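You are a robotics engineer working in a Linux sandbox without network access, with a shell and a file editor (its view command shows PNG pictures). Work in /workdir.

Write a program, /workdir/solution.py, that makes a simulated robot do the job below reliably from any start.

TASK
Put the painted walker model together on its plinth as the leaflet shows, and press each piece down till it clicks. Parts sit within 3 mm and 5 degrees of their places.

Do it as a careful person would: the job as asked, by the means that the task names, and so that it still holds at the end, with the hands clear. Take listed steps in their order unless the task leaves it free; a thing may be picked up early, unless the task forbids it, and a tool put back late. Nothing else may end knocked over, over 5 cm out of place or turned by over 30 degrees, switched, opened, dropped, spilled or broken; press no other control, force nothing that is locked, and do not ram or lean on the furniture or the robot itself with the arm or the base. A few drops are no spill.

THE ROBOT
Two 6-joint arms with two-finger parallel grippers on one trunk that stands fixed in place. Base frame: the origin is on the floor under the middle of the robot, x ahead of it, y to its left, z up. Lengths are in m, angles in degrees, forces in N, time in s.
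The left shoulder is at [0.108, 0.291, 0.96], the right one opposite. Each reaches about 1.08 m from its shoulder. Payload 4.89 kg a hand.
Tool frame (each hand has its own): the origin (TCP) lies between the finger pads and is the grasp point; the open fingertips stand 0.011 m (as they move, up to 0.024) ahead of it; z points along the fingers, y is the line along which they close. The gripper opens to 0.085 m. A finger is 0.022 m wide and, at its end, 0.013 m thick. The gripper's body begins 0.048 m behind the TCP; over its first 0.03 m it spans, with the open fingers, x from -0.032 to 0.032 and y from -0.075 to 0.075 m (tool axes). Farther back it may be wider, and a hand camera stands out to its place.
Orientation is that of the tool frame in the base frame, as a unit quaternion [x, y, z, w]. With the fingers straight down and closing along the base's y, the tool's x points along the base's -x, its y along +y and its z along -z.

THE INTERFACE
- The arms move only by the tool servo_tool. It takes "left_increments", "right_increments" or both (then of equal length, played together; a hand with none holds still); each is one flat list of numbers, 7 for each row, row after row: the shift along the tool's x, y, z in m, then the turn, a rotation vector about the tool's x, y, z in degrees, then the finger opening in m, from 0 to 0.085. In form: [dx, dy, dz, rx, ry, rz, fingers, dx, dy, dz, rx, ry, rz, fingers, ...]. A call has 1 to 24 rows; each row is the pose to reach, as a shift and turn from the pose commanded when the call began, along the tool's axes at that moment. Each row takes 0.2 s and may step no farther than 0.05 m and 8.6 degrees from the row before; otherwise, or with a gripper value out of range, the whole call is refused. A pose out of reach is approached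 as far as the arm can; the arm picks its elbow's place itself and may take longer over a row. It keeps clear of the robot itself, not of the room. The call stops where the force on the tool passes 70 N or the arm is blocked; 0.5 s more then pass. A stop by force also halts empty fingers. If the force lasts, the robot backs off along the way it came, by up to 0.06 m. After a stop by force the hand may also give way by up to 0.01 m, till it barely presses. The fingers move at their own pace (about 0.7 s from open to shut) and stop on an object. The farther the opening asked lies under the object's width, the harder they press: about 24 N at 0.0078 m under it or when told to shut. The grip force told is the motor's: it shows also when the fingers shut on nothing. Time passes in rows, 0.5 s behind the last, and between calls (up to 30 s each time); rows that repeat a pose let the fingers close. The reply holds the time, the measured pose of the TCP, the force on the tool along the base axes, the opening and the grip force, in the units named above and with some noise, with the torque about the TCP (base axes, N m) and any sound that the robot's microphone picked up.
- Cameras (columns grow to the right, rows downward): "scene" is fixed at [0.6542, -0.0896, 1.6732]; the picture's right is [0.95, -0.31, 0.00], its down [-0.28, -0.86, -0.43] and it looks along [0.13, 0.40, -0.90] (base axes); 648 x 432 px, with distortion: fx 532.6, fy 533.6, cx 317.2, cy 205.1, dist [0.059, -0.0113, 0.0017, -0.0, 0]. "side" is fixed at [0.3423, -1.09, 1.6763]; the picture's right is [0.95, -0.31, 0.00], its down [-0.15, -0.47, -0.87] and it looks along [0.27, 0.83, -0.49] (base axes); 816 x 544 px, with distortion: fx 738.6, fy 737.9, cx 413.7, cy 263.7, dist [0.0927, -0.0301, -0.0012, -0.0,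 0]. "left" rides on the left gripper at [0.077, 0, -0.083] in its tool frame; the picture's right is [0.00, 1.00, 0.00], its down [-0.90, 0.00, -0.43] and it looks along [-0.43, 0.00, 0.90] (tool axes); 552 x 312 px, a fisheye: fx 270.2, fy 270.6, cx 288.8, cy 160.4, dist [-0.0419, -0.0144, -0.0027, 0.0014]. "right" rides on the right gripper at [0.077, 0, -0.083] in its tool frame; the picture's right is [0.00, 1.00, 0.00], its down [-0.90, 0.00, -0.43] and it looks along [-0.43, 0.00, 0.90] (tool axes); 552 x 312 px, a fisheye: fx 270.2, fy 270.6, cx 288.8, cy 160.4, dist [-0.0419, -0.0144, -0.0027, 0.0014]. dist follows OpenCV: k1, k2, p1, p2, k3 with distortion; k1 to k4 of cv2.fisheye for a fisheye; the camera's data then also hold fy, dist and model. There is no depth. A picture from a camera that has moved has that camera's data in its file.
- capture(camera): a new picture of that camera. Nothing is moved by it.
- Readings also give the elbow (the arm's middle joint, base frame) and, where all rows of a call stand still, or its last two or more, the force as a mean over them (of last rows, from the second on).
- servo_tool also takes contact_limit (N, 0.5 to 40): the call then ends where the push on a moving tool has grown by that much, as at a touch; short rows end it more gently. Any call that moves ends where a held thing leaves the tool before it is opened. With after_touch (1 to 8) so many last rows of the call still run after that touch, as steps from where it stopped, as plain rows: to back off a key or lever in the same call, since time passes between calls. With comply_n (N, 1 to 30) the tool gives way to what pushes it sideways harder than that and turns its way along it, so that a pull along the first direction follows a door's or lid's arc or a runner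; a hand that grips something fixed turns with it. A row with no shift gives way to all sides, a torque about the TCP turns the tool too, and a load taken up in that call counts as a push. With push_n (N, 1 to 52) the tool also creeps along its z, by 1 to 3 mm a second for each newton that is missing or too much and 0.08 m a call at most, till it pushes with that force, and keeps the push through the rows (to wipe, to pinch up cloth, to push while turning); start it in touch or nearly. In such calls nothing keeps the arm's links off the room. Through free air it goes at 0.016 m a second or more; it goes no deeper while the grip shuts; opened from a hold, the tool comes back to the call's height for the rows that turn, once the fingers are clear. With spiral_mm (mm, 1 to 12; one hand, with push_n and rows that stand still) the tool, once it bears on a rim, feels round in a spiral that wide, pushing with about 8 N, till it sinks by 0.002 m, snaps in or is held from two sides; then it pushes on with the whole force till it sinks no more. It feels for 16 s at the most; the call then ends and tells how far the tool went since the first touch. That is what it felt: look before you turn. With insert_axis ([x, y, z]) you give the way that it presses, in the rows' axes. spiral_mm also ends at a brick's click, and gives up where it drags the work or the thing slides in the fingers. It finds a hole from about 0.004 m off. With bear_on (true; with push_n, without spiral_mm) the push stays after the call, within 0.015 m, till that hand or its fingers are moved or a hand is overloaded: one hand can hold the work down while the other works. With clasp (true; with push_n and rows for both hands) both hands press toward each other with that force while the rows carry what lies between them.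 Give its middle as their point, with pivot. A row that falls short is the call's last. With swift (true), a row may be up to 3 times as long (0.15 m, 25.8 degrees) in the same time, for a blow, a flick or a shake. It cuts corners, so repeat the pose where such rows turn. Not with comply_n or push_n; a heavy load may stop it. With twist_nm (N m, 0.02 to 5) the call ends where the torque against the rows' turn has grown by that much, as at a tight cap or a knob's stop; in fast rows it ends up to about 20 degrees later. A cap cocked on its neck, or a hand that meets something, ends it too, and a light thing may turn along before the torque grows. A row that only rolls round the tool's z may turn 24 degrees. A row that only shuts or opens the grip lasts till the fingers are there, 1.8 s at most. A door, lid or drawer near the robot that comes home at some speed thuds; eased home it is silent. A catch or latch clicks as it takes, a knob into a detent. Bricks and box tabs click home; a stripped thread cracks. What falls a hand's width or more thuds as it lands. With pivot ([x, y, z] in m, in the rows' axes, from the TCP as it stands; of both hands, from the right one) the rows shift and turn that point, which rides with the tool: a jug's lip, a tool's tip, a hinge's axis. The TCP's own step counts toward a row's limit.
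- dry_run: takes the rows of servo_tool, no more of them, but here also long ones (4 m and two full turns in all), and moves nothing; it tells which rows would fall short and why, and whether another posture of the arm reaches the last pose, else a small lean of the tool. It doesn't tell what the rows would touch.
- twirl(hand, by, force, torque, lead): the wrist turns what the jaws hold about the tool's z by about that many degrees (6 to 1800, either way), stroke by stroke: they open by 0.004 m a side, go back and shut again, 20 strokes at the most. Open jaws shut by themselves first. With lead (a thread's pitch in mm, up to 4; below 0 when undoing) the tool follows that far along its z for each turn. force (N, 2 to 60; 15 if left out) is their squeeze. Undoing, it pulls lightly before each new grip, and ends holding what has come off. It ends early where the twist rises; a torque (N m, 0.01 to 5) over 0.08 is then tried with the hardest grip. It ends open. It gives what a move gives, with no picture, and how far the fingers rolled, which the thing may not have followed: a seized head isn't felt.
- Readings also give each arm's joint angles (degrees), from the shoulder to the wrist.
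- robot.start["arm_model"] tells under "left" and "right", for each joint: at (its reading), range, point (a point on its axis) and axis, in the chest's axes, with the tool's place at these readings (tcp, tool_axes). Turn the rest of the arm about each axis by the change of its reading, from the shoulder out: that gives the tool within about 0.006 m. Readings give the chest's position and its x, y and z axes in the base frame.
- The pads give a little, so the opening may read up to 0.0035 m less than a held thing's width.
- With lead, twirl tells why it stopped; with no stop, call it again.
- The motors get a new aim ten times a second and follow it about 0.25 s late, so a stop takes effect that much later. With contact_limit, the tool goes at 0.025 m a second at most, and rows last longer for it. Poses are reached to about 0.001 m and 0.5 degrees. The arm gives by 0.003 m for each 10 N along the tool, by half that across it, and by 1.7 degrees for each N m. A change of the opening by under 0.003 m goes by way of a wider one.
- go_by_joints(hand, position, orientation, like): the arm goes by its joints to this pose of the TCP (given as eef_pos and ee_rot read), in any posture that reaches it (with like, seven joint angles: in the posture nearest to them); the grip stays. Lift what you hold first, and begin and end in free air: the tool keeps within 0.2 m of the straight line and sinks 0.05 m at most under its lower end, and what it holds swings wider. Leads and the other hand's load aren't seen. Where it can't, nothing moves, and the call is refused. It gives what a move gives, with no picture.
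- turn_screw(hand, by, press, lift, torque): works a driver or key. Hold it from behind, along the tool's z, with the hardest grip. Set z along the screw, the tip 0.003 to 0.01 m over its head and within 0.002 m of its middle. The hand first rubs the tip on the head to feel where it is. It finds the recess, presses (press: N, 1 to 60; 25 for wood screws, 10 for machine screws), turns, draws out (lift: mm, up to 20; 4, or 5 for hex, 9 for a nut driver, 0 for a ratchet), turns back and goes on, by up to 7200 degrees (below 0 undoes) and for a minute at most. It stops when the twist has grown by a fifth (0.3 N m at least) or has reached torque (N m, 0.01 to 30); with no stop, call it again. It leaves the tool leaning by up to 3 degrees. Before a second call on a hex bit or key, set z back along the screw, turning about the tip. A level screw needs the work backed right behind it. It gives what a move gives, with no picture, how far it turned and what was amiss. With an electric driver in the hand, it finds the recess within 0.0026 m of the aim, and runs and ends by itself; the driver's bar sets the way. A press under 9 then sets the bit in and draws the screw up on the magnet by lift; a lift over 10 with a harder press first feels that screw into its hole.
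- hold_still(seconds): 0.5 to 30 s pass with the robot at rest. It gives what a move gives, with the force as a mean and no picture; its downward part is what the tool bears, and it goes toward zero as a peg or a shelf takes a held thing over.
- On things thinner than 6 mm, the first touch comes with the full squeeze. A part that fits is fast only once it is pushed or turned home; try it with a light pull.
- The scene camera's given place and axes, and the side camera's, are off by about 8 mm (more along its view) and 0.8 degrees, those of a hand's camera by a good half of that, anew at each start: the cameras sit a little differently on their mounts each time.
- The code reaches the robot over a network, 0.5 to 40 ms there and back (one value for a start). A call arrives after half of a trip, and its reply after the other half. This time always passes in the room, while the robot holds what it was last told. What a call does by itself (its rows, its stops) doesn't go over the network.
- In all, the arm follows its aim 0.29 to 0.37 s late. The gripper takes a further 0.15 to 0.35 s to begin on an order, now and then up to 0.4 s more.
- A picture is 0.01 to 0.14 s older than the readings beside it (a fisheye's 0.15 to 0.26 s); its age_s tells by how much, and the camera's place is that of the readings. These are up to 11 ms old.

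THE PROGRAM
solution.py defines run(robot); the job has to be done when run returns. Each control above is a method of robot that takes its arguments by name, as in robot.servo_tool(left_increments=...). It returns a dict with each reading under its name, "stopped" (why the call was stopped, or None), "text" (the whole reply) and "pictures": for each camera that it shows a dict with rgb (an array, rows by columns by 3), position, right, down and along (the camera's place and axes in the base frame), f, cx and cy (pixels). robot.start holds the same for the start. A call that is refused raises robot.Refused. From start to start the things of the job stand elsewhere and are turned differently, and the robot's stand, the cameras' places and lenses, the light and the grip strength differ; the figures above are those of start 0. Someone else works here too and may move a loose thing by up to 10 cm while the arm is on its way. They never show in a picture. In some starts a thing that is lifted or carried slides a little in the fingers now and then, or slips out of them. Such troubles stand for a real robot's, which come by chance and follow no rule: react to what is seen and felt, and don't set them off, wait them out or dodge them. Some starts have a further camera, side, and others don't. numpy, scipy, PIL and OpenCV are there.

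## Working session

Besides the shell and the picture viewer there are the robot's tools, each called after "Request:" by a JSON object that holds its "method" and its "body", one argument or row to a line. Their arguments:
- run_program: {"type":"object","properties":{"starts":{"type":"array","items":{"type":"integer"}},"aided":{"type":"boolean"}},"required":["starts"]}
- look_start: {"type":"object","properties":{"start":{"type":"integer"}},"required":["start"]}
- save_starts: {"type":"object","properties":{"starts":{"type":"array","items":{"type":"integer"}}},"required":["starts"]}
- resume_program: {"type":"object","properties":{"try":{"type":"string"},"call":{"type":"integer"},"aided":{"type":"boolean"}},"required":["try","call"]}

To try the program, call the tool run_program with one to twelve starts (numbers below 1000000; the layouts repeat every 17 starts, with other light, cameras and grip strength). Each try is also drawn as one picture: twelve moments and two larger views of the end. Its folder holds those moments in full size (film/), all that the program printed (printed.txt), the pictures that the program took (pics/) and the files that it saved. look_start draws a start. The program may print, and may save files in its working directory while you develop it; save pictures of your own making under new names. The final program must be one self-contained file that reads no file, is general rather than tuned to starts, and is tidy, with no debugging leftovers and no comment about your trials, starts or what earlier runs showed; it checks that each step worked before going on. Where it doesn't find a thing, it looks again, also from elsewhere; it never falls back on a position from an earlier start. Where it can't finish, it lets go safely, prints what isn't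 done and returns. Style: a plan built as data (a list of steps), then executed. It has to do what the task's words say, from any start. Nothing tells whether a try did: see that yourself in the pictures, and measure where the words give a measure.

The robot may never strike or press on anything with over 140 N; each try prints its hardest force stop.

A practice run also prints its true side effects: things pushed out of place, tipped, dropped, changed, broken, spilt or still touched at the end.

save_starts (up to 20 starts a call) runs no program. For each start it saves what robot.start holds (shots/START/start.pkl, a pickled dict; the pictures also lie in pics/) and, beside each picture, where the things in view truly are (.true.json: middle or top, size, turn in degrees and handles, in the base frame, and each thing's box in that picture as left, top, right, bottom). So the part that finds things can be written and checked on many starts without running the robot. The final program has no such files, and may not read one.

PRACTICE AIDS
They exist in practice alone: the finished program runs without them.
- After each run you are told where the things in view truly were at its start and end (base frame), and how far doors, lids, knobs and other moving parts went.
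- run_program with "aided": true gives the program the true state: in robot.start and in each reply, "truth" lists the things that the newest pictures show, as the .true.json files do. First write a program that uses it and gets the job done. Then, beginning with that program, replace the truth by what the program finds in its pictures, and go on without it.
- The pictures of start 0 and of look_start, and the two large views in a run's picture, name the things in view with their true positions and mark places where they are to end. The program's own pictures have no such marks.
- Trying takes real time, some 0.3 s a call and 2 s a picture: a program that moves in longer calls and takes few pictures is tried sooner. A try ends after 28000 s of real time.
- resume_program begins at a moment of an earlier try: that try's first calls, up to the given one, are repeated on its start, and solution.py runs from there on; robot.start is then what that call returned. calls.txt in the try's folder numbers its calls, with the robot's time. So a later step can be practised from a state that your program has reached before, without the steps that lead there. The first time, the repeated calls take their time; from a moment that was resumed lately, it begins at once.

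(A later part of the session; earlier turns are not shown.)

```bash
cd /workdir; cat src/70_arm.py src/80_room.py
```

```text
# --------------------------------------------------------------------------------------
# The arms
# --------------------------------------------------------------------------------------

UPPER_ARM, FOREARM, ARM_RADIUS = 425, 392, 66
DOWN = turn(180 * Y)
LENS_SLANT = 25.5
LENS = pose((77, 0, -83)) @ turn(-LENS_SLANT * Y)


def raised(T, by):
    return pose(by * Z) @ T


def backed(T, by):
    return T @ pose(-by * Z)


class Slipped(Exception):
    """The part has left the fingers."""


@dataclass
class Load:
    """What a hand holds: its shape, its width between the pads, and its pose in the tool's
    frame, as it was taken and as it is now."""
    shape: Shape
    width: float
    taken: np.ndarray
    hold: np.ndarray


class Arm:
    """One arm with its gripper and camera, and its latest readings."""

    def __init__(self, robot, side):
        self.robot, self.side = robot, side
        self.sign = 1 if side == "left" else -1
        self.shoulder = 1000 * np.asarray(robot.start["chest position"]) + (60, 420 * self.sign, 0)
        self.sounds = ""
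        self.note(robot.start)
        self.opening, self.load = 85, None
        self.lens = inv(self.tool) @ camera_pose(robot.start["pictures"][side])
        self.mount, self.balance = None, 1

    def note(self, reply):
        rotation = Rotation.from_quat(reply[f"{self.side}_ee_rot"]).as_matrix()
        self.tool = pose(1000 * np.asarray(reply[f"{self.side}_eef_pos"]), rotation)
        self.width = 1000 * reply[f"{self.side}_grip_width"]
        self.force = np.asarray(reply[f"{self.side}_contact_force"])
        self.sounds += "".join(line for line in reply["text"].splitlines() if line.startswith("heard"))

    def wrist(self, T):
        """For a pose of the tool: the three corners of the wrist from the forearm's end on, as
        seen from the shoulder."""
        last = backed(T, 242)[:3, 3] - self.shoulder
        swing = np.arctan2(last[1], last[0]) + self.sign * np.arcsin(min(134 / norm(last[:2]), 1))
        hinge = np.array([-np.sin(swing), np.cos(swing), 0])
        middle = last - 100 * unit(np.cross(T[:3, 2], hinge))
        return middle + 134 * self.sign * hinge, middle, last

    def posture(self, T):
        """For a pose of the tool: how much reach is to spare, and the angle of the last joint."""
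        first, middle, last = self.wrist(T)
        return UPPER_ARM + FOREARM - norm(first), bearing(((middle - last) @ T[:3, 0], (last - middle) @ T[:3, 1]))

    def spine(self, T):
        """For a pose of the tool: points along the middle of the forearm and the wrist."""
        first, middle, last = self.wrist(T)
        span, way = norm(first), unit(first)
        along = min((UPPER_ARM ** 2 - FOREARM ** 2 + span ** 2) / (2 * span), UPPER_ARM)
        elbow = along * way + np.sqrt(UPPER_ARM ** 2 - along ** 2) * unit(Z - way[2] * way)
        links = np.linspace(elbow, first, 12), np.linspace(first, middle, 5), np.linspace(middle, last, 4)
        return self.shoulder + np.concatenate(links)

    def reaches(self, T, spare=2):
        reach, roll = self.posture(T)
        return reach >= spare and abs(roll) < 168

    def within_reach(self, T):
        """The same pose, drawn toward the shoulder if it lies too far out."""
        short = max(2 - self.posture(T)[0], 0)
        return pose(1.1 * short * unit((self.shoulder - T[:3, 3]) * (1, 1, 0))) @ T

    def facing(self, point, heading=0, lean=0):
        """The tool at a point with its fingers down, leaning away from the shoulder, then turned."""
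        return pose(point) @ turn((bearing(point - self.shoulder) + heading) * Z) @ turn(-lean * Y) @ DOWN

    def line(self, start, goal, pace=44):
        """Poses from start to goal that begin and end slowly and keep the last joint in its range."""
        roll = self.posture(goal)[1] - self.posture(start)[1]
        swing = untwist(inv(start) @ goal @ turn(-roll * Z))[3:]
        shift = goal[:3, 3] - start[:3, 3]
        count = int(np.ceil(max(norm(shift) / pace, norm(swing + roll * Z) / 7.8, 0.1)))
        speeds = np.r_[0.5, np.ones(count - 1), 0.4, 0.1] if pace > 10 and count > 1 else np.ones(count)
        return [self.within_reach(pose(shift * s) @ start @ turn(swing * s) @ turn(roll * s * Z))
                for s in np.cumsum(speeds) / speeds.sum()]

    def move(self, *goals, pace=44, rest=0, **options):
        """Go through these poses, `pace` mm a row, and rest some rows. Tells why it stopped, if it did."""
        corners = [self.tool, *goals]
        poses = [T for start, goal in zip(corners, goals) for T in self.line(start, goal, pace)]
        poses += [corners[-1]] * rest
        origin = self.tool
        for first in range(0, len(poses), 22):
            batch = poses[first:first + 22]
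            rows = [np.r_[untwist(inv(origin) @ T), self.opening] / (1000, 1000, 1000, 1, 1, 1, 1000) for T in batch]
            reply = self.robot.servo_tool(**{f"{self.side}_increments": np.ravel(rows).tolist()}, **options)
            self.note(reply)
            if self.load and (self.width < self.load.width - 6 or "left the tool" in (reply["stopped"] or "")):
                self.load = None
                raise Slipped
            if reply["stopped"]:
                return reply["stopped"]
            origin = batch[-1]
        return None

    def settle(self, goal, slack):
        """Correct the tool's place till it reads within `slack` of the goal."""
        for _ in range(3):
            if norm(self.tool[:2, 3] - goal[:2, 3]) < slack and abs(self.tool[2, 3] - goal[2, 3]) < 0.8:
                break
            self.move(goal, rest=1)

    def set_fingers(self, opening):
        self.opening = min(opening, 85)
        self.move(rest=5)

    def look(self):
        picture = self.robot.capture(camera=self.side)["pictures"][self.side]
        tool = pose(self.tool[:3, 3], (camera_pose(picture) @ inv(self.lens))[:3, :3])
        view = View(picture, tool @ self.lens, (gripper(int(np.clip(self.width, 0, 85))), tool), self.balance)
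        if self.mount is not None:
            view.remount(self.mount)
        return view

    def vantages(self, point, distance, heading, slant):
        """Poses from which the camera sees a point, those most like the wish first."""
        options = sorted(itertools.product(range(-150, 151, 25), range(-25, 66, 10)),
                         key=lambda option: abs(option[0] - heading) + 3 * abs(option[1] - slant))
        for h, s in options:
            T = self.facing(point, h, s - LENS_SLANT) @ turn(-LENS_SLANT * Y) @ pose(-distance * Z) @ inv(LENS)
            if self.reaches(T, 15):
                yield T


# --------------------------------------------------------------------------------------
# Taking hold
# --------------------------------------------------------------------------------------

LEANS = (0, 12, -12, 24, -24, 35, -35, 43, -43, 50, -50, 56, -56)


@dataclass
class Grasp:
    """A way to move a piece: the tool's pose and opening to take it, and those to leave it,
    on the table or, if it `fits`, on the model."""
    cost: float
    arm: Arm
    width: float
    take: np.ndarray
    opening: float
    leave: np.ndarray = None
    release: float = None
    fits: bool = False

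    def carried(self, T):
        """Where a part is left that was taken at T."""
        return self.leave @ inv(self.take) @ T


def stands(T):
    return angle(T[:3, 2], Z) < 10


def lowest(shape, T):
    return apply(T, shape.corners)[:, 2].min()


def handholds(kind, T, leans=LEANS):
    """Ways to hold a part that stands at T: the tool's poses that come to the same, the width
    between the pads, and a cost."""
    for grip, flip, lean in itertools.product(kind.grips, (0, 180) if kind.period else (0,), leans):
        for bite in (5 + min(abs(lean) / 7, 6), 4)[:1 + (abs(lean) > 40)]:
            tilt = np.radians(abs(lean))
            pads = pose((grip.x, grip.y, grip.low + bite * np.cos(tilt) + 11 * np.sin(tilt)))
            axes = turn((grip.bearing - 90 + flip) * Z) @ turn(lean * Y) @ DOWN
            hold = backed(pads @ axes, fingertip(grip.width) - bite)
            cost = abs(lean) / 12 + 2 * kind.grips.index(grip) + 2 * (bite == 4)
            yield [T @ twin @ hold for twin in kind.twins], grip.width, cost


def compass(step):
    return [turn(yaw * Z)[:3, 0] for yaw in range(0, 360, step)]


def hinges(kind, T):
    """The level lines across a fallen part, about which it has toppled."""
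    ways = [T[:3, :3] @ way for way in compass(90 if kind.period else 15)]
    flattest = min(abs(way[2]) for way in ways)
    return [way for way in ways if abs(way[2]) < flattest + 0.1]


def pinches(kind, T, ways, slack):
    """The same as `handholds` for a part at any pose, closing along any of these ways. The pads
    meet it opposite each other, to within `slack`."""
    cloud, centroid = apply(T, kind.shape.cloud), apply(T, kind.shape.centroid)
    floor = lowest(kind.shape, T) + 1.5
    for way, lean, along in itertools.product(ways, LEANS, (-12, -6, 0, 8, 16)):
        x = unit(np.cross(way, -Z))
        tips = pose(centroid + along * T[:3, 2], np.c_[x, way, np.cross(x, way)]) @ turn(lean * Y) @ pose(8 * Z)
        tips = raised(tips, max(floor - apply(tips, lattice((-11, 11), (-30, 30), [0]))[..., 2].min(), 0))
        local = apply(inv(tips), cloud)
        beside = np.maximum(np.abs(local[:, 0]) - 11, local[:, 2])
        surely, maybe = local[beside < -2], local[beside < 2]
        if len(surely) < 12 or local[:, 2].min() < -55:
            continue
        low, high = surely[:, 1].min(), surely[:, 1].max()
        left, right = surely[surely[:, 1] < low + 1.5], surely[surely[:, 1] > high - 1.5]
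        askew = cKDTree(left[:, ::2]).query(right[:, ::2])[0].min()
        vague = np.ptp(maybe[:, 1]) - (high - low)
        if max(askew, vague + 1) < slack and high - low < 82:
            tool = tips @ pose((0, (low + high) / 2, -fingertip(high - low)))
            lever = norm(apply(inv(tips), centroid)[::2] + (0, 8))
            yield [tool], high - low, abs(lean) / 24 + vague + max(askew - 4, 0) + lever / 5


def righting(shape, hold, width, tumbles):
    """How to set a held part on the table at the origin, as upright as the hand allows, or else
    on its side: the tool's pose, and a cost for the tilt and the fall that are left. The hand
    leans farther for a part that has been let go aslant before."""
    centred = pose(-shape.middle * (1, 1, 0))
    tool, hand = centred @ inv(hold), whole_hand(int(width))
    clear = np.where(hand.corners[:, 2] < -30, 7, 1.1)
    options = []
    for most in np.array((40, 48, 56, 64)) + 20 * (tumbles % 3):
        tilt = max(angle(tool[:3, 2], -Z) - most, 0)
        tilt = max(tilt, 90) if tilt > 60 else tilt
        back = turn(tilt * unit(np.cross(tool[:3, 2], -Z)))
        part = lowest(shape, back @ centred)
        fall = max(part - (apply(back @ tool, hand.corners)[:, 2] - clear).min(), 0)
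        cost = tilt / 2 + 1.5 * fall + (angle((back @ tool)[:3, 2], -Z) / 40) ** 2
        options.append((raised(back @ tool, fall - part), cost))
    return min(options, key=lambda option: option[1])


# --------------------------------------------------------------------------------------
# What is known of the room, and how to move in it
# --------------------------------------------------------------------------------------

@dataclass(eq=False)
class Piece:
    """A part of the kit. Its pose is None unless it is known to lie loose; `near` is where
    to look for it first; `tumbles` tells how often it was let go aslant."""
    kind: Kind
    place: np.ndarray
    pose: np.ndarray = None
    rating: float = 0
    near: np.ndarray = None
    fitted: bool = False
    tumbles: int = 0

    def lose(self, near):
        self.pose, self.near, self.fitted = None, near, False


def within_easy_reach(arm, piece):
    holds = handholds(piece.kind, piece.pose, LEANS[:3]) if stands(piece.pose) else ()
    return any(arm.reaches(T) for poses, _, _ in holds for T in poses)


@cache
def model_of(pieces):
    solids = [moved(piece.place, solid) for piece in pieces for solid in piece.kind.shape.solids]
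    return Shape(PLINTH.shape.solids + solids)


def much_alike(T, U):
    """Whether two poses of the tool put the fingers in much the same place."""
    between = inv(T) @ U
    return norm(between[:3, 3]) < 15 and angle(between[:3, 2], Z) < 15 and abs(between[1, 1]) > 0.87


class Room:
    """Where things are. `clutter` holds points on things that are not of the kit, and `setbacks`
    the poses of the tool at which a part could not be taken or fitted."""

    def __init__(self):
        self.pieces = [Piece(kind, pose(place)) for kind, place in LEAFLET]
        self.plinth = self.leaflet = self.table = None
        self.clutter, self.setbacks = np.zeros((0, 3)), []

    @property
    def level(self):
        return self.plinth[2, 3]

    @property
    def site(self):
        """The place of the plinth, with axes square to the leaflet once that is known."""
        return pose(self.plinth[:3, 3], (self.plinth if self.leaflet is None else self.leaflet)[:3, :3])

    @property
    def model(self):
        """The shape of the plinth with all that is fitted on it."""
        return model_of(tuple(piece for piece in self.pieces if piece.fitted))

    def seat(self, piece):
        return self.plinth @ piece.place

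    def loose(self, but=None):
        return [(piece.kind.shape, piece.pose) for piece in self.pieces if piece.pose is not None and piece is not but]

    def things(self, but=None):
        """The (shape, pose) of all that is in a known place."""
        fitted = [(piece.kind.shape, self.seat(piece)) for piece in self.pieces if piece.fitted and piece is not but]
        return [(PLINTH.shape, self.plinth), *fitted, *self.loose(but)]

    def points(self, but=None):
        return np.concatenate([apply(T, shape.cloud) for shape, T in self.things(but)])

    def obstacles(self):
        return np.r_[self.points(), self.clutter[::3]]

    def set_clutter(self, points):
        self.clutter = points[cKDTree(self.points()[:, :2]).query(points[:, :2])[0] > 9]

    @staticmethod
    def gaps(shape, T, points, far):
        """The distances of those points from a shape that are nearer than `far`."""
        local = apply(inv(T), points)
        local = local[((local > shape.corners.min(0) - far) & (local < shape.corners.max(0) + far)).all(1)]
        gaps = shape.clearance(local)
        return gaps[gaps < far]

    def off_leaflet(self, points):
        """How far these points keep from the leaflet, which leans back from its foot."""
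        if self.leaflet is None:
            return np.inf
        _, y, z = apply(inv(self.leaflet), points).T
        return np.maximum(0.52 * z - 0.85 * y, z - 260).min()

    def elbow_room(self, arm, T, points):
        """How far the forearm and the wrist keep from the table, the leaflet and these points."""
        spine = arm.spine(T)
        high = points[points[:, 2] > spine[:, 2].min() - ARM_RADIUS - 60]
        return cdist(spine, high).min(initial=min(spine[:, 2].min() - self.level, self.off_leaflet(spine))) - ARM_RADIUS

    def is_clear(self, arm, T, points, margin, height):
        """Whether the arm, the hand and its load keep a margin from all, and a height over the table."""
        bodies = [(whole_hand(int(np.clip(max(arm.opening, arm.width), 0, 85))), T)]
        bodies += [(arm.load.shape, T @ arm.load.hold)] if arm.load else []
        corners = np.concatenate([apply(U, shape.corners) for shape, U in bodies])
        return (corners[:, 2].min() > self.level + height
                and min(self.off_leaflet(corners), self.elbow_room(arm, T, points)) > margin
                and not any(len(self.gaps(shape, U, points, margin)) for shape, U in bodies))

    def strain(self, arm, T, opening, points, withdrawn):
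        """How awkward it is to have the tool at a pose with this opening, and `withdrawn` from
        there; inf if it can't be."""
        hand = whole_hand(int(opening))
        if not arm.reaches(T) or apply(T, hand.corners[hand.corners[:, 2] < -30])[:, 2].min() < self.level + 6:
            return np.inf
        gap = min(self.gaps(hand, withdrawn(T, by), points, 7).min(initial=7) for by in (0, 22, 45))
        space = min(min(self.elbow_room(arm, U, points), self.off_leaflet(apply(U, hand.corners)) - 4)
                    for U in (T, withdrawn(T, 65)))
        if gap < 0.5 or space < 0:
            return np.inf
        reach, roll = arm.posture(T)
        clutter = len(self.gaps(hand, T, self.clutter, 3))
        return ((7 - gap) ** 2 / 8 + max(4 - space / 4, 0) + max(1 - reach / 20, 0) + abs(roll) / 200
                + min(np.sqrt(clutter) / 2, 6) + 5 * sum(much_alike(T, U) for U in self.setbacks))

    def easiest(self, arm, poses, width, margins, points):
        """Of some poses of the tool, and margins beside the part: the least strain, its pose and opening."""
        best = np.inf, None, None
        for T in sorted(poses, key=lambda T: abs(arm.posture(T)[1])):
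            shut = self.strain(arm, T, width, points, raised) if abs(arm.posture(T)[1]) / 200 < best[0] else np.inf
            for rank, margin in enumerate(margins):
                if rank + shut < best[0]:
                    opening = min(width + 2 * margin, 85)
                    strain = rank + max(shut, self.strain(arm, T, opening, points, backed))
                    best = min(best, (strain, T, opening), key=lambda option: option[0])
        return best

    def takes(self, arm, piece, holds):
        """Those holds on a piece that the arm can come to."""
        points = self.points(but=piece)
        for poses, width, cost in holds:
            near = points[(norm(points - poses[0][:3, 3], axis=1) < 330) | (points[:, 2] > self.level + 70)]
            strain, take, opening = self.easiest(arm, poses, width, (9, 5, 2.5), near)
            if strain < np.inf:
                yield Grasp(cost + strain + 3 * (opening < width + 6), arm, width, take, opening)

    def fitting(self, arm, piece, T):
        """The best way to take a piece from T straight to its seat, if there is one."""
        points, grasps = self.points(but=piece), []
        for grasp in self.takes(arm, piece, handholds(piece.kind, T, LEANS[:3])) if stands(T) else ():
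            poses = [self.seat(piece) @ twin @ inv(T) @ grasp.take for twin in piece.kind.twins]
            strain, grasp.leave, grasp.release = self.easiest(arm, poses, grasp.width, (5, 2.5), points)
            grasp.cost += strain + angle(grasp.take[:3, 2], -Z) / 3
            grasp.fits = True
            grasps += [grasp] * (grasp.leave is not None)
        return min(grasps, key=lambda grasp: grasp.cost, default=None)

    def free_spots(self, fitter, piece, near):
        """Places well inside the table where a piece can wait within the fitting arm's reach."""
        spots = apply(self.site, lattice(np.arange(-400, 400, 15), np.arange(-100, 400, 15), [0]).reshape(-1, 3))
        inside = -(spots[:, :2] @ self.table[:, :2].T + self.table[:, 2]).max(1)
        crowd = cKDTree(np.r_[self.points(but=piece), self.clutter][:, :2])
        shape = piece.kind.shape
        space = crowd.query(spots[:, :2])[0] - norm((shape.corners - shape.middle)[:, :2], axis=1).max()
        reach = np.array([fitter.posture(fitter.facing(spot + 40 * Z))[0] for spot in spots])
        appeal = np.minimum(space, 40) + np.minimum(inside, 50) / 2 + np.minimum(reach, 50) / 5
        appeal -= norm(spots - near, axis=1) / 40
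        appeal[(space < 8) | (inside < 0) | (reach < 20)] = -np.inf
        for _ in range(6):
            if appeal.max() > -np.inf:
                spot = spots[appeal.argmax()]
                appeal[norm(spots - spot, axis=1) < 40] = -np.inf
                yield spot

    def shifting(self, arms, piece, away=(0, 0, 0)):
        """The best way to stand a piece on a free spot about so far away."""
        kind, T, options = piece.kind, piece.pose, []
        holds = list(handholds(kind, T) if stands(T) else pinches(kind, T, hinges(kind, T), 4))
        for arm in arms:
            for grasp in self.takes(arm, piece, holds):
                tool, cost = righting(kind.shape, inv(grasp.take) @ T, grasp.width, piece.tumbles)
                grasp.cost += cost + 6 * arms.index(arm)
                options.append((grasp, tool))
        return self.placing(arms[0], piece, options, T[:3, 3] + away)

    def freeing(self, arms, piece):
        """The best way to lift a piece out of a tight place by any hold, and lay it down as it lay."""
        kind, T = piece.kind, piece.pose
        holds = list(pinches(kind, T, compass(15), 9))
        foot = np.r_[apply(T, kind.shape.middle)[:2], lowest(kind.shape, T)]
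        options = [(grasp, pose(-foot) @ grasp.take) for arm in arms for grasp in self.takes(arm, piece, holds)]
        return self.placing(arms[0], piece, options, foot)

    def placing(self, fitter, piece, options, near):
        """Of some grasps, each with the tool's pose to leave the piece at the origin: the best
        that brings it to a free spot. If it then stands, it can be fitted from there."""
        T, points = piece.pose, self.points(but=piece)
        options = sorted(options, key=lambda option: option[0].cost)[:10]
        for (grasp, tool), spot in itertools.product(options, self.free_spots(fitter, piece, near)):
            poses = [pose(spot) @ turn(yaw * Z) @ tool for yaw in range(0, 360, 30)]
            _, grasp.leave, grasp.release = self.easiest(grasp.arm, poses, grasp.width, (8, 4), points)
            if grasp.leave is not None:
                left = grasp.carried(T)
                if not stands(left) or self.fitting(fitter, piece, left):
                    return grasp
        return None

    def clearing(self, arms, other, piece):
        """The best way to move another piece off, if it lies close by this one."""
        def gap(T):
            return cdist(apply(piece.pose, piece.kind.shape.cloud[::4]), apply(T, other.kind.shape.cloud[::4])).min()

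        grasp = gap(other.pose) < 35 and self.shifting(arms, other, 150 * unit((other.pose - piece.pose)[:3, 3]))
        return grasp if grasp and gap(grasp.carried(other.pose)) > gap(other.pose) + 10 else None

    def route(self, arm, goal, margin):
        """The corners of a way to the goal: up, across and down, no higher than it need be."""
        points = self.obstacles()
        for height in min(arm.tool[2, 3], goal[2, 3]) + np.arange(0, 260, 15):
            first, last = (arm.within_reach(raised(T, max(height - T[2, 3], 0))) for T in (arm.tool, goal))
            way = first, last, *arm.line(first, last, 20)
            if all(self.is_clear(arm, T, points, margin, margin + 11) for T in way):
                break
        return first, last
```

```bash
cd /workdir; sed -n 1,260p src/90_job.py
```

```text
# --------------------------------------------------------------------------------------
# The job
# --------------------------------------------------------------------------------------

# The middle and half size of the stretch that the arms reach, at about the height of a table.
WORKSPACE = pose((700, 0, 740)), (400, 800)

# Heading, slant and distance of the looks at the plinth; places beside it to look at.
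PLINTH_TOUR = ((0, 5, 220), (-50, 45, 190), (-100, 25, 220), (-150, 5, 190),
               (50, 25, 190), (100, 10, 220), (150, 35, 190))
BESIDE = (-20, 80), (170, 0)
BEYOND = (170, 210), (-20, 230), (-230, 210), (-230, 0)
AROUND = (-140, 25), (-50, 25), (0, 0), (50, 25), (140, 25)
OUTSKIRTS = (-390, -20), (-390, 210), (0, -60), (320, 100)

# Where to try beside the aim, in the tool's axes, when a part stands on the rim of its stud.
NUDGES = (0, 0), (0, 0), (1.5, 0), (-1.5, 0), (0, 1.3), (0, -1.3), (3, 0), (-3, 0)
TRIES = 7

# The rating from which a sighting is taken for a part.
SURE = 0.37


class Stuck(Exception):
    """A step can't be done."""


def share_out(sightings, pieces):
    """Give each piece the best sighting of its kind that no better one overlaps; an upright one is
    preferred. Also tells which leave a doubt: weak ones, those from one picture, and close rivals."""
    chosen, doubtful = {}, []
    ranking = sorted(sightings, key=lambda sighting: -sighting.rating - 0.27 / (3 + angle(sighting.pose[:3, 2], Z)))
    for sighting in ranking:
        waiting = [piece for piece in pieces if piece.kind is sighting.kind and piece not in chosen]
        if waiting and not any(sighting.overlaps(other.kind.shape, other.pose) for other in chosen.values()):
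            chosen[waiting[0]] = sighting
    for best in chosen.values():
        others = [other for other in chosen.values() if other is not best]
        rivals = [rival for rival in ranking
                  if rival.kind is best.kind and rival.rating > best.rating - 0.12 and rival not in chosen.values()
                  and not rival.agrees(best.pose, 6, 20)
                  and not any(rival.overlaps(other.kind.shape, other.pose) for other in others)]
        if rivals or best.rating < SURE + 0.07 or best.witnesses < 2:
            doubtful += [best, *rivals[:1]]
    return chosen, doubtful


class Job:
    def __init__(self, robot):
        self.robot, self.room = robot, Room()
        self.arms = [Arm(robot, side) for side in ("left", "right")]
        self.first_views, self.first_places, self.kinds_seen = [], None, set()

    @property
    def fitter(self):
        return self.arms[0]

    # Moving and looking

    def park(self, arm):
        home = pose(arm.shoulder + (390, 30 * arm.sign, 140)) @ DOWN
        if norm(arm.tool[:3, 3] - home[:3, 3]) > 20:
            arm.move(arm.within_reach(raised(arm.tool, max(home[2, 3] - 80 - arm.tool[2, 3], 0))), home)

    def go(self, arm, goal, land=True):
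        """Travel through free air to the goal, or to above it, with the other arm out of the way."""
        self.park(self.arms[arm is self.fitter])
        for margin in (14, 60):
            first, last = self.room.route(arm, goal, margin)
            if not arm.move(first, first, last, last, *[goal] * land, rest=2):
                return
            #@ LOG('bump', tool=arm.tool, goal=goal)
            arm.move(arm.within_reach(raised(arm.tool, 40)))
        raise Stuck("the arm's way is blocked")

    def look_at(self, arm, point, distance, heading=0, slant=15):
        points = self.room.obstacles()
        for T in arm.vantages(point, distance, heading, slant):
            if self.room.is_clear(arm, T, points, 20, 50):
                self.go(arm, T)
                return arm.look()
        return self.look_at(arm, point, distance + 40, heading, slant) if distance < 700 else arm.look()

    def look_over(self, places, heading=0):
        return [self.look_at(self.fitter, apply(self.room.site, (x, y, 20)), 260, heading) for x, y in places]

    # Finding the plinth

    def spot_plinth(self, pictures):
        """Where the room's cameras seem to show the plinth, the likeliest first."""
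        sightings = []
        for view in map(View, pictures):
            guesses = Overview([view], *WORKSPACE, 4).guesses(PLINTH.shape, UPRIGHT, 360, 3)
            sightings += [Sighting(PLINTH, T, (6, 6, 20, 0.01, 0.01, 5)).examine([view], []) for _, T in guesses]
        return sorted(sightings, key=lambda sighting: -sighting.rating)[:3]

    def confirm_plinth(self, rough):
        """Look at the plinth from close by, with the arm that reaches it best."""
        self.room.plinth = rough.pose
        self.arms.sort(key=lambda arm: -arm.posture(arm.facing(rough.middle))[0])
        view = self.look_at(self.fitter, rough.middle, 230, 0, 5)
        overviews = (Overview([view], raised(rough.pose, level), (160, 160), 3) for level in (-15, 0, 15))
        sightings = [Sighting(PLINTH, T, (6, 6, 10, 0.01, 0.01, 5)).examine([view], [])
                     for overview in overviews for _, T in overview.guesses(PLINTH.shape, UPRIGHT, 360, 2)]
        for sighting in sightings:
            view.balance = white_balance([view], sighting.pose)
            sighting.examine([view], [], around(3))
        best = max(sightings, key=lambda sighting: sighting.rating, default=Sighting(PLINTH, rough.pose))
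        #@ LOG('plinth', rough=rough.pose, pose=best.pose, rating=best.rating)
        self.room.plinth = best.pose
        return best.rating > 0.4

    def tour_plinth(self):
        """Look at the plinth from all round, and true the fitting hand's camera on it. Tells
        whether all the pictures show it in one place."""
        room, arm = self.room, self.fitter
        views = [self.look_at(arm, apply(room.plinth, SAND * Z), distance, heading, slant)
                 for heading, slant, distance in PLINTH_TOUR] + self.look_over(BESIDE)
        correction = calibrate(views, room.plinth)
        if correction is None:
            return False
        site = raised(room.plinth, correction[6])
        balance = white_balance(views, site)
        for view in views:
            view.balance = balance
        poses = [align(PLINTH.shape, T, views, [], ON_TABLE, starts=around(4, 2)) for T in (site, site @ turn(180 * Z))]
        plinth = max(poses, key=lambda T: rate(PLINTH.shape, T, views, []))
        #@ LOG('tour', ratings=np.round([rate(PLINTH.shape, plinth, [view], []) for view in views], 2))
        if min(rate(PLINTH.shape, plinth, [view], []) for view in views) < 0.4:
            return False
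        room.plinth, arm.mount, arm.balance, self.first_views = plinth, correction[:6], balance, views
        #@ LOG('calibrated', correction=correction, plinth=room.plinth, side=arm.side, balance=balance)
        return True

    def find_plinth(self):
        cameras = [name for name in ("scene", "side") if name in self.robot.start["pictures"]]
        pictures = [self.robot.start["pictures"][name] for name in cameras]
        for _ in range(4):
            if any(map(self.confirm_plinth, self.spot_plinth(pictures))) and self.tour_plinth():
                return
            for arm in self.arms:
                self.park(arm)
            pictures = [self.robot.capture(camera=name)["pictures"][name] for name in cameras]
        raise Stuck("the plinth was not found")

    def track_model(self, views, others):
        """Follow small shifts of the model. Tells whether the views show it there."""
        room = self.room
        poses = [align(room.model, room.plinth, views, others, (2, 2, 0.01, 0.01, 0.01, 1), starts=starts)
                 for starts in (around(0, 0), around(3))]
        rating, plinth = max(((rate(room.model, T, views, others), T) for T in poses), key=lambda fit: fit[0])
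        #@ LOG('model', was=room.plinth, plinth=plinth, rating=rating)
        if rating > 0.3:
            room.plinth = plinth
        return rating > 0.3

    def find_model(self):
        """Look for the model again, all round its last place."""
        room = self.room
        for heading in (0, 90, -90):
            views = [self.look_at(self.fitter, room.plinth[:3, 3], 380, heading + side, 15) for side in (-40, 40)]
            guesses = Overview(views, room.plinth, (180, 180), 3).guesses(PLINTH.shape, UPRIGHT, 360, 4)
            poses = [room.plinth] + [T for _, T in guesses]
            poses = [align(room.model, T, views, [], ON_TABLE, starts=around(4)) for T in poses]
            ratings = [rate(room.model, T, views, []) for T in poses]
            #@ LOG('refound', was=room.plinth, plinth=poses[np.argmax(ratings)], rating=max(ratings))
            if max(ratings) > 0.3:
                room.plinth = poses[np.argmax(ratings)]
                return
        raise Stuck("the plinth was not found again")

    def true_camera(self, arm):
        """True the other hand's camera on the model, whose place is known."""
        room = self.room
        view = self.look_at(arm, apply(room.plinth, SAND * Z), 240)
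        seen = align(room.model, room.plinth, [view], room.loose(), (4, 4, 4, 0.5, 0.5, 0.5), view.pose, around(3, 3))
        arm.mount = untwist(inv(view.told) @ room.plinth @ inv(seen) @ view.pose)
        view.remount(arm.mount)
        arm.balance = white_balance([view], room.plinth)
        #@ LOG('calibrated', correction=arm.mount, plinth=room.plinth, side=arm.side, balance=arm.balance)

    # Finding the parts

    def earlier_views(self, kind, T):
        """The first pictures of the table, unless they may show a part of the kit at this pose."""
        vacant = kind in self.kinds_seen and self.first_places.query(apply(T, kind.shape.middle))[0] > 25
        return self.first_views if vacant else ()

    def sightings_of(self, kind, overviews, rests, count):
        """The likeliest places of a kind of part, lying in any of these ways."""
        known = self.room.things()
        guesses = [(score, rest, T) for overview in overviews for rest in rests
                   for score, T in overview.guesses(kind.shape, rest, kind.period if rest is UPRIGHT else 360, count)]
        guesses.sort(key=lambda guess: -guess[0])
        likely = (Sighting(kind, T, ON_TABLE if rest is UPRIGHT else ASKEW, self.earlier_views(kind, T))
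                  for score, rest, T in guesses if score > 0.25 * guesses[0][0])
        apart = (sighting for sighting in likely if self.room.off_leaflet(sighting.middle[None]) > 0
                 and not any(sighting.overlaps(*thing) for thing in known))
        return [sighting.examine(overviews[0].views, known) for sighting in itertools.islice(apart, count)]

    def identify(self, pieces, sightings, views):
        """Share the sightings out among the pieces, with closer looks where there is a doubt."""
        headings, looked = (0, 100, -100), []
        for _ in range(6):
            before = len(looked)
            for point in (sighting.middle for sighting in share_out(sightings, pieces)[1]):
                looks = [number for number, other in enumerate(looked) if norm(point - other) < 40]
                if len(looks) < len(headings) and max(looks, default=-1) < before:
                    looked.append(point)
                    views.append(self.look_at(self.fitter, point, 180, headings[len(looks)], 30))
            for sighting in sightings:
                if any(norm(sighting.middle - point) < 60 for point in looked[before:]):
                    sighting.examine(views, self.room.things())
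            #@ LOG('looked', n=len(looked) - before)
        #@ for piece, sighting in share_out(sightings, pieces)[0].items(): LOG('found', name=piece.kind.name, pose=sighting.pose, rating=sighting.rating, rivals=sorted([(s.rating, s.pose) for s in sightings if s.kind is piece.kind], key=lambda r: -r[0])[:4])
        return share_out(sightings, pieces)[0]

    def find_parts(self):
        room, views = self.room, self.first_views + self.look_over(BEYOND)
        room.leaflet = leaflet_in(views, room.plinth)
        site, half_size = room.site @ pose(100 * Y), (430, 280)
        room.set_clutter(clutter_in(views, site, half_size))
        #@ LOG('leaflet', foot=inv(room.plinth) @ room.leaflet, clutter=len(room.clutter))
        overview, kinds = Overview(views, site, half_size), dict.fromkeys(piece.kind for piece in room.pieces)
        sightings = [sighting for kind in kinds for sighting in self.sightings_of(kind, [overview], [UPRIGHT], 12)]
        for piece, sighting in self.identify(room.pieces, sightings, views).items():
            if sighting.rating > SURE:
                piece.pose, piece.rating = sighting.pose, sighting.rating
        room.set_clutter(room.clutter)
        room.table = ConvexHull(room.points()[:, :2]).equations
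        self.first_places = cKDTree(room.points())
        self.kinds_seen = set(kinds) - {piece.kind for piece in room.pieces if piece.pose is None}

    def search_in(self, piece, views, site, half_size, least, fallen=True):
        """Look for a piece in these views, standing or `fallen`: on the table, the plinth or its stud."""
        room, kind = self.room, piece.kind
        overviews = [Overview(views, site, half_size), Overview(views, raised(room.plinth, SAND), (76, 60))]
        sightings = self.sightings_of(kind, overviews, [UPRIGHT], 16)
        sightings += self.sightings_of(kind, overviews, kind.falls if fallen else (), 24)
        sightings += [sighting.tilted(22 * way).examine(views, room.things()) for way in compass(60)
                      for sighting in sorted(sightings, key=lambda sighting: -sighting.rating)[:2]]
        sightings += [Sighting(kind, raised(room.seat(piece), z), ASKEW).examine(views, room.things())
                      for z in (0, 3.5, 7)]
        best = self.identify([piece], sightings, views)[piece]
        if best.rating > least:
            piece.pose, piece.rating = best.pose, best.rating
            room.set_clutter(room.clutter)

    def strays(self, views, near):
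        """The loose pieces round a place that the views no longer show where they were."""
        for piece in self.room.pieces:
            if piece.pose is not None and norm(piece.pose[:3, 3] - near) < 150:
                seen = Sighting(piece.kind, piece.pose).examine(views, self.room.things(but=piece))
                #@ LOG('neighbour', name=piece.kind.name, was=piece.pose, pose=seen.pose, rating=seen.rating, expected=piece.rating)
                if seen.rating < 0.6 * piece.rating or not seen.agrees(piece.pose, 3, 8):
                    piece.lose(piece.pose[:3, 3])
                    yield piece
```

```bash
cd /workdir; sed -n 260,510p src/90_job.py
```

```text
    def search(self, piece):
        """Look for a lost piece from all round where it was last, then all over the table. Its
        neighbours may have been knocked or moved too."""
        room, views = self.room, []
        if piece.near is not None:
            near = np.r_[piece.near[:2], room.level]
            views = [self.look_at(self.fitter, near, 280, heading, slant) for heading, slant in AROUND]
            if norm(near - room.plinth[:3, 3]) < 100 and not self.track_model(views, room.loose()):
                self.find_model()
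            for lost in [piece, *self.strays(views, near)]:
                site = pose((*lost.near[:2], room.level))
                self.search_in(lost, views, site, (150, 150), max(SURE - 0.03, 0.7 * lost.rating))
        for heading, fallen in ((0, piece.near is not None), (75, True)):
            if piece.pose is None:
                views += self.look_over(BESIDE + BEYOND + OUTSKIRTS, heading)
                self.search_in(piece, views, room.site @ pose(90 * Y), (530, 320), SURE - 0.03, fallen)
        if piece.pose is None:
            raise Stuck(f"the {piece.kind.name} was not found")

    # Handling

    def pick_up(self, piece, grasp, trusting):
        """Take the piece, if it is still where it was seen. Tells whether the hand holds it."""
        arm, kind, others = grasp.arm, piece.kind, self.room.things(but=piece)
        hold = inv(grasp.take) @ piece.pose
        if arm.mount is None:
            self.true_camera(arm)
        arm.opening = grasp.opening
        self.go(arm, arm.within_reach(backed(grasp.take, 65)))
        seen = Sighting(kind, piece.pose).examine([arm.look()], others, starts=around(4))
        #@ LOG('pregrasp', name=kind.name, was=piece.pose, pose=seen.pose, rating=seen.rating, expected=piece.rating, cost=grasp.cost, take=grasp.take, opening=grasp.opening, side=arm.side)
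        there = seen.agrees(piece.pose, 4, 10) and seen.rating > 0.6 * piece.rating
        T = seen.pose if there else piece.pose
        piece.lose(T[:3, 3])
        if not (there or trusting):
            return False
        take = T @ inv(hold)
        if not arm.move(take, pace=5, rest=1, contact_limit=8):
            arm.settle(take, 1)
            arm.set_fingers(0)
            #@ LOG('closed', width=arm.width, expected=grasp.width, tool=arm.tool, take=take, force=arm.force)
            if abs(arm.width - grasp.width) < 4.5:
                doubt = (2, 2, 0.2, 0.5, 0.5, 3) if stands(T) else (2, 2, 1, 3, 3, 3)
                taken = inv(arm.tool) @ align(kind.shape, T, [arm.look()], others, doubt, starts=around(2))
                arm.load, arm.sounds = Load(kind.shape, arm.width, taken, taken), ""
                #@ LOG('inhand', hold=arm.load.hold, planned=hold)
                return True
            arm.set_fingers(grasp.opening)
        #@ LOG('missed', tool=arm.tool, take=take, force=arm.force)
        self.room.setbacks.append(take)
        arm.move(arm.within_reach(backed(take, 65)), pace=15)
        return False

    def check_hold(self, arm):
        """See whether the part has slid in the fingers; gives the view."""
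        view, load, across = arm.look(), arm.load, arm.tool[:3, 1]
        level = unit(np.cross(across, -Z))
        pads = pose(arm.tool[:3, 3], np.c_[level, across, np.cross(level, across)])
        slides = lattice([0], [0], range(-3, 19, 3), [0], range(-10, 11, 5), [0]).reshape(-1, 6)
        doubt = 0.4, 0.4, 6, 0.7, 3, 1.5
        T = align(load.shape, arm.tool @ load.taken, [view], self.room.things(), doubt, pads, slides)
        #@ LOG('hover', hold=inv(arm.tool) @ T, before=load.hold, rating=rate(load.shape, T, [view], self.room.things()), width=arm.width)
        load.hold = inv(arm.tool) @ T
        return view

    def take_aim(self, arm):
        """See how the part sits in the fingers and where the model stands."""
        view = self.check_hold(arm)
        return self.track_model([view], [(arm.load.shape, arm.tool @ arm.load.hold), *self.room.loose()])

    def let_go(self, arm, opening):
        arm.load = None
        arm.move(pose(arm.force * (0.15, 0.15, 0.3)) @ arm.tool)
        arm.set_fingers(opening)
        #@ LOG('released', tool=arm.tool, force=arm.force)
        arm.move(arm.within_reach(backed(arm.tool, 30)), pace=10)
        arm.move(arm.within_reach(backed(arm.tool, 35)), rest=2)

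    def set_down(self, piece, arm, goal, opening):
        """Carry the held piece to a pose on the table and leave it there."""
        self.go(arm, raised(goal, 28) @ inv(arm.load.hold))
        self.check_hold(arm)
        leave = goal @ inv(arm.load.hold)
        if not arm.move(raised(leave, 5), pace=5, contact_limit=3):
            arm.move(raised(leave, -3), pace=1, contact_limit=3)
        #@ LOG('setdown', tool=arm.tool, leave=leave, force=arm.force)
        self.let_go(arm, opening)
        piece.lose(goal[:3, 3])
        piece.tumbles += not stands(goal)
        if angle(goal[:3, 2], Z) < 1 and abs(goal[2, 3] - self.room.level) < 1:
            piece.pose = goal

    def press(self, arm, leave):
        """Press the held part down toward its seat. Tells whether it is home."""
        if "snap" not in arm.sounds:
            arm.move(raised(leave, -3), pace=1, contact_limit=6)
            #@ LOG('touch', tool=arm.tool, leave=leave, force=arm.force, sounds=arm.sounds, width=arm.width)
        if "snap" not in arm.sounds and arm.tool[2, 3] - leave[2, 3] < 4:
            arm.move(raised(arm.tool, -8), pace=1, contact_limit=18)
            #@ LOG('press', tool=arm.tool, leave=leave, force=arm.force, sounds=arm.sounds, width=arm.width)
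        return "snap" in arm.sounds or abs(arm.tool[2, 3] - leave[2, 3]) < 1.5

    def insert(self, arm, place):
        """Bring the held part to this pose on the plinth and press it home. Tells whether that worked."""
        def leave():
            return self.room.plinth @ place @ inv(arm.load.hold)

        def hover(height):
            """Above the seat and a little outward, to pass the walls of the model."""
            return self.room.plinth @ pose((*0.1 * place[:2, 3], height)) @ place @ inv(arm.load.hold)

        if norm((arm.tool - leave())[:3, 3]) < STUD + 2 and self.press(arm, leave()):
            return True
        self.go(arm, hover(25), land=False)
        if not self.take_aim(arm):
            self.find_model()
            self.go(arm, hover(25), land=False)
        for nudge in NUDGES:
            arm.move(hover(18), pace=5, rest=2, contact_limit=6)
            self.take_aim(arm)
            aim = leave() @ pose((*nudge, 0))
            above = raised(aim, STUD + 1.5)
            if not arm.move(above, pace=4, rest=1, contact_limit=6):
                arm.settle(above, 0.45)
            elif arm.tool[2, 3] > above[2, 3] + 4:
                #@ LOG('blocked', tool=arm.tool, leave=leave())
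                break
            #@ LOG('above', tool=arm.tool, leave=leave(), nudge=nudge)
            if self.press(arm, aim):
                return True
        return False

    def is_seated(self, arm, piece):
        """Whether the picture shows the piece at its place."""
        room, view = self.room, arm.look()
        self.track_model([view], room.loose())
        seen = Sighting(piece.kind, room.seat(piece), (1, 1, 1, 1, 1, 2)).examine([view], room.things(but=piece))
        #@ LOG('fitted', name=piece.kind.name, goal=room.seat(piece), seen=seen.pose, rating=seen.rating)
        return seen.rating > 0.25 and seen.agrees(room.seat(piece), 3, 5)

    def handle(self, piece, grasp, trusting):
        """Move a piece once, as the grasp tells."""
        room, origin = self.room, piece.pose
        arm, goal = grasp.arm, grasp.carried(origin)
        place = inv(room.plinth) @ goal
        #@ LOG('plan', name=piece.kind.name, fitting=grasp.fits, tilt=angle(origin[:3, 2], Z), left=angle(goal[:3, 2], Z), at=origin, to=goal, cost=grasp.cost)
        if not self.pick_up(piece, grasp, trusting):
            return
        try:
            if not grasp.fits:
                self.set_down(piece, arm, goal, grasp.release)
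            elif self.insert(arm, place):
                self.let_go(arm, grasp.release)
                piece.fitted = True
                if not self.is_seated(arm, piece):
                    piece.lose(goal[:3, 3])
            else:
                room.setbacks.append(grasp.leave)
                self.set_down(piece, arm, origin, grasp.opening)
        except Slipped:
            #@ LOG('slipped', tool=arm.tool, sounds=arm.sounds)
            piece.lose(arm.tool[:3, 3])
            arm.move(arm.within_reach(raised(arm.tool, 40)))

    def work_on(self, piece, next_grasp):
        """Handle a loose piece for as long as there is a next grasp; look for it whenever it is lost."""
        before = None
        for _ in range(TRIES):
            if piece.pose is None and not piece.fitted:
                self.search(piece)
            grasp = not piece.fitted and next_grasp(piece)
            if not grasp:
                return
            unmoved = before is not None and before.agrees(piece.pose, 3, 7)
            before = Sighting(piece.kind, piece.pose)
            self.handle(piece, grasp, trusting=unmoved)

    def gather(self):
        """Bring far parts within reach while the model is too low to be in the arm's way."""
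        room, arms = self.room, self.arms
        for piece in room.pieces:
            self.work_on(piece, lambda far: not within_easy_reach(self.fitter, far) and room.shifting(arms, far))

    def fit(self, piece):
        """Put a piece in its place, if need be by way of a better spot, or once its neighbours are off."""
        room, arms = self.room, self.arms
        for anyhow in (False, True, True):
            self.work_on(piece, lambda _: (room.fitting(self.fitter, piece, piece.pose) or room.shifting(arms, piece)
                                           or anyhow and room.freeing(arms, piece)))
            if piece.fitted:
                return
            for other in room.pieces:
                if other is not piece and other.pose is not None and piece.pose is not None:
                    self.work_on(other, lambda near: room.clearing(arms, near, piece))
        raise Stuck(f"the {piece.kind.name} could not be put in its place")

    def inspect(self):
        room = self.room
        views = [self.look_at(self.fitter, apply(room.plinth, 90 * Z), 260, heading, 35) for heading in (-60, 60)]
        if not self.track_model(views, []):
            raise Stuck("the model does not look as the leaflet shows it")

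    def leave_off(self):
        """Put down what is still held, and take the hands clear."""
        for arm in self.arms:
            if arm.load:
                with contextlib.suppress(Slipped):
                    fall = lowest(arm.load.shape, arm.tool @ arm.load.hold) - self.room.level
                    arm.move(raised(arm.tool, -fall - 3), pace=4, contact_limit=3)
                    self.let_go(arm, arm.width + 8)
            self.park(arm)


@dataclass
class Step:
    name: str
    action: callable
    arguments: tuple = ()


def make_plan(job):
    fits = [Step(f"fit the {piece.kind.name}", job.fit, (piece,)) for piece in job.room.pieces]
    return [Step("find the plinth", job.find_plinth),
            Step("find the parts", job.find_parts),
            Step("gather the far parts", job.gather),
            *fits[:2],
            Step("gather the far parts that were hemmed in", job.gather),
            *fits[2:],
            Step("look the model over", job.inspect)]


def run(robot):
    job = Job(robot)
    #@ globals()['JOB'] = job
    plan = make_plan(job)
    for number, step in enumerate(plan):
        try:
            step.action(*step.arguments)
        except (Stuck, robot.Refused) as reason:
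            print(f"Stopped: {reason}. Not done: {', '.join(step.name for step in plan[number:])}.")
            break
    job.leave_off()
```

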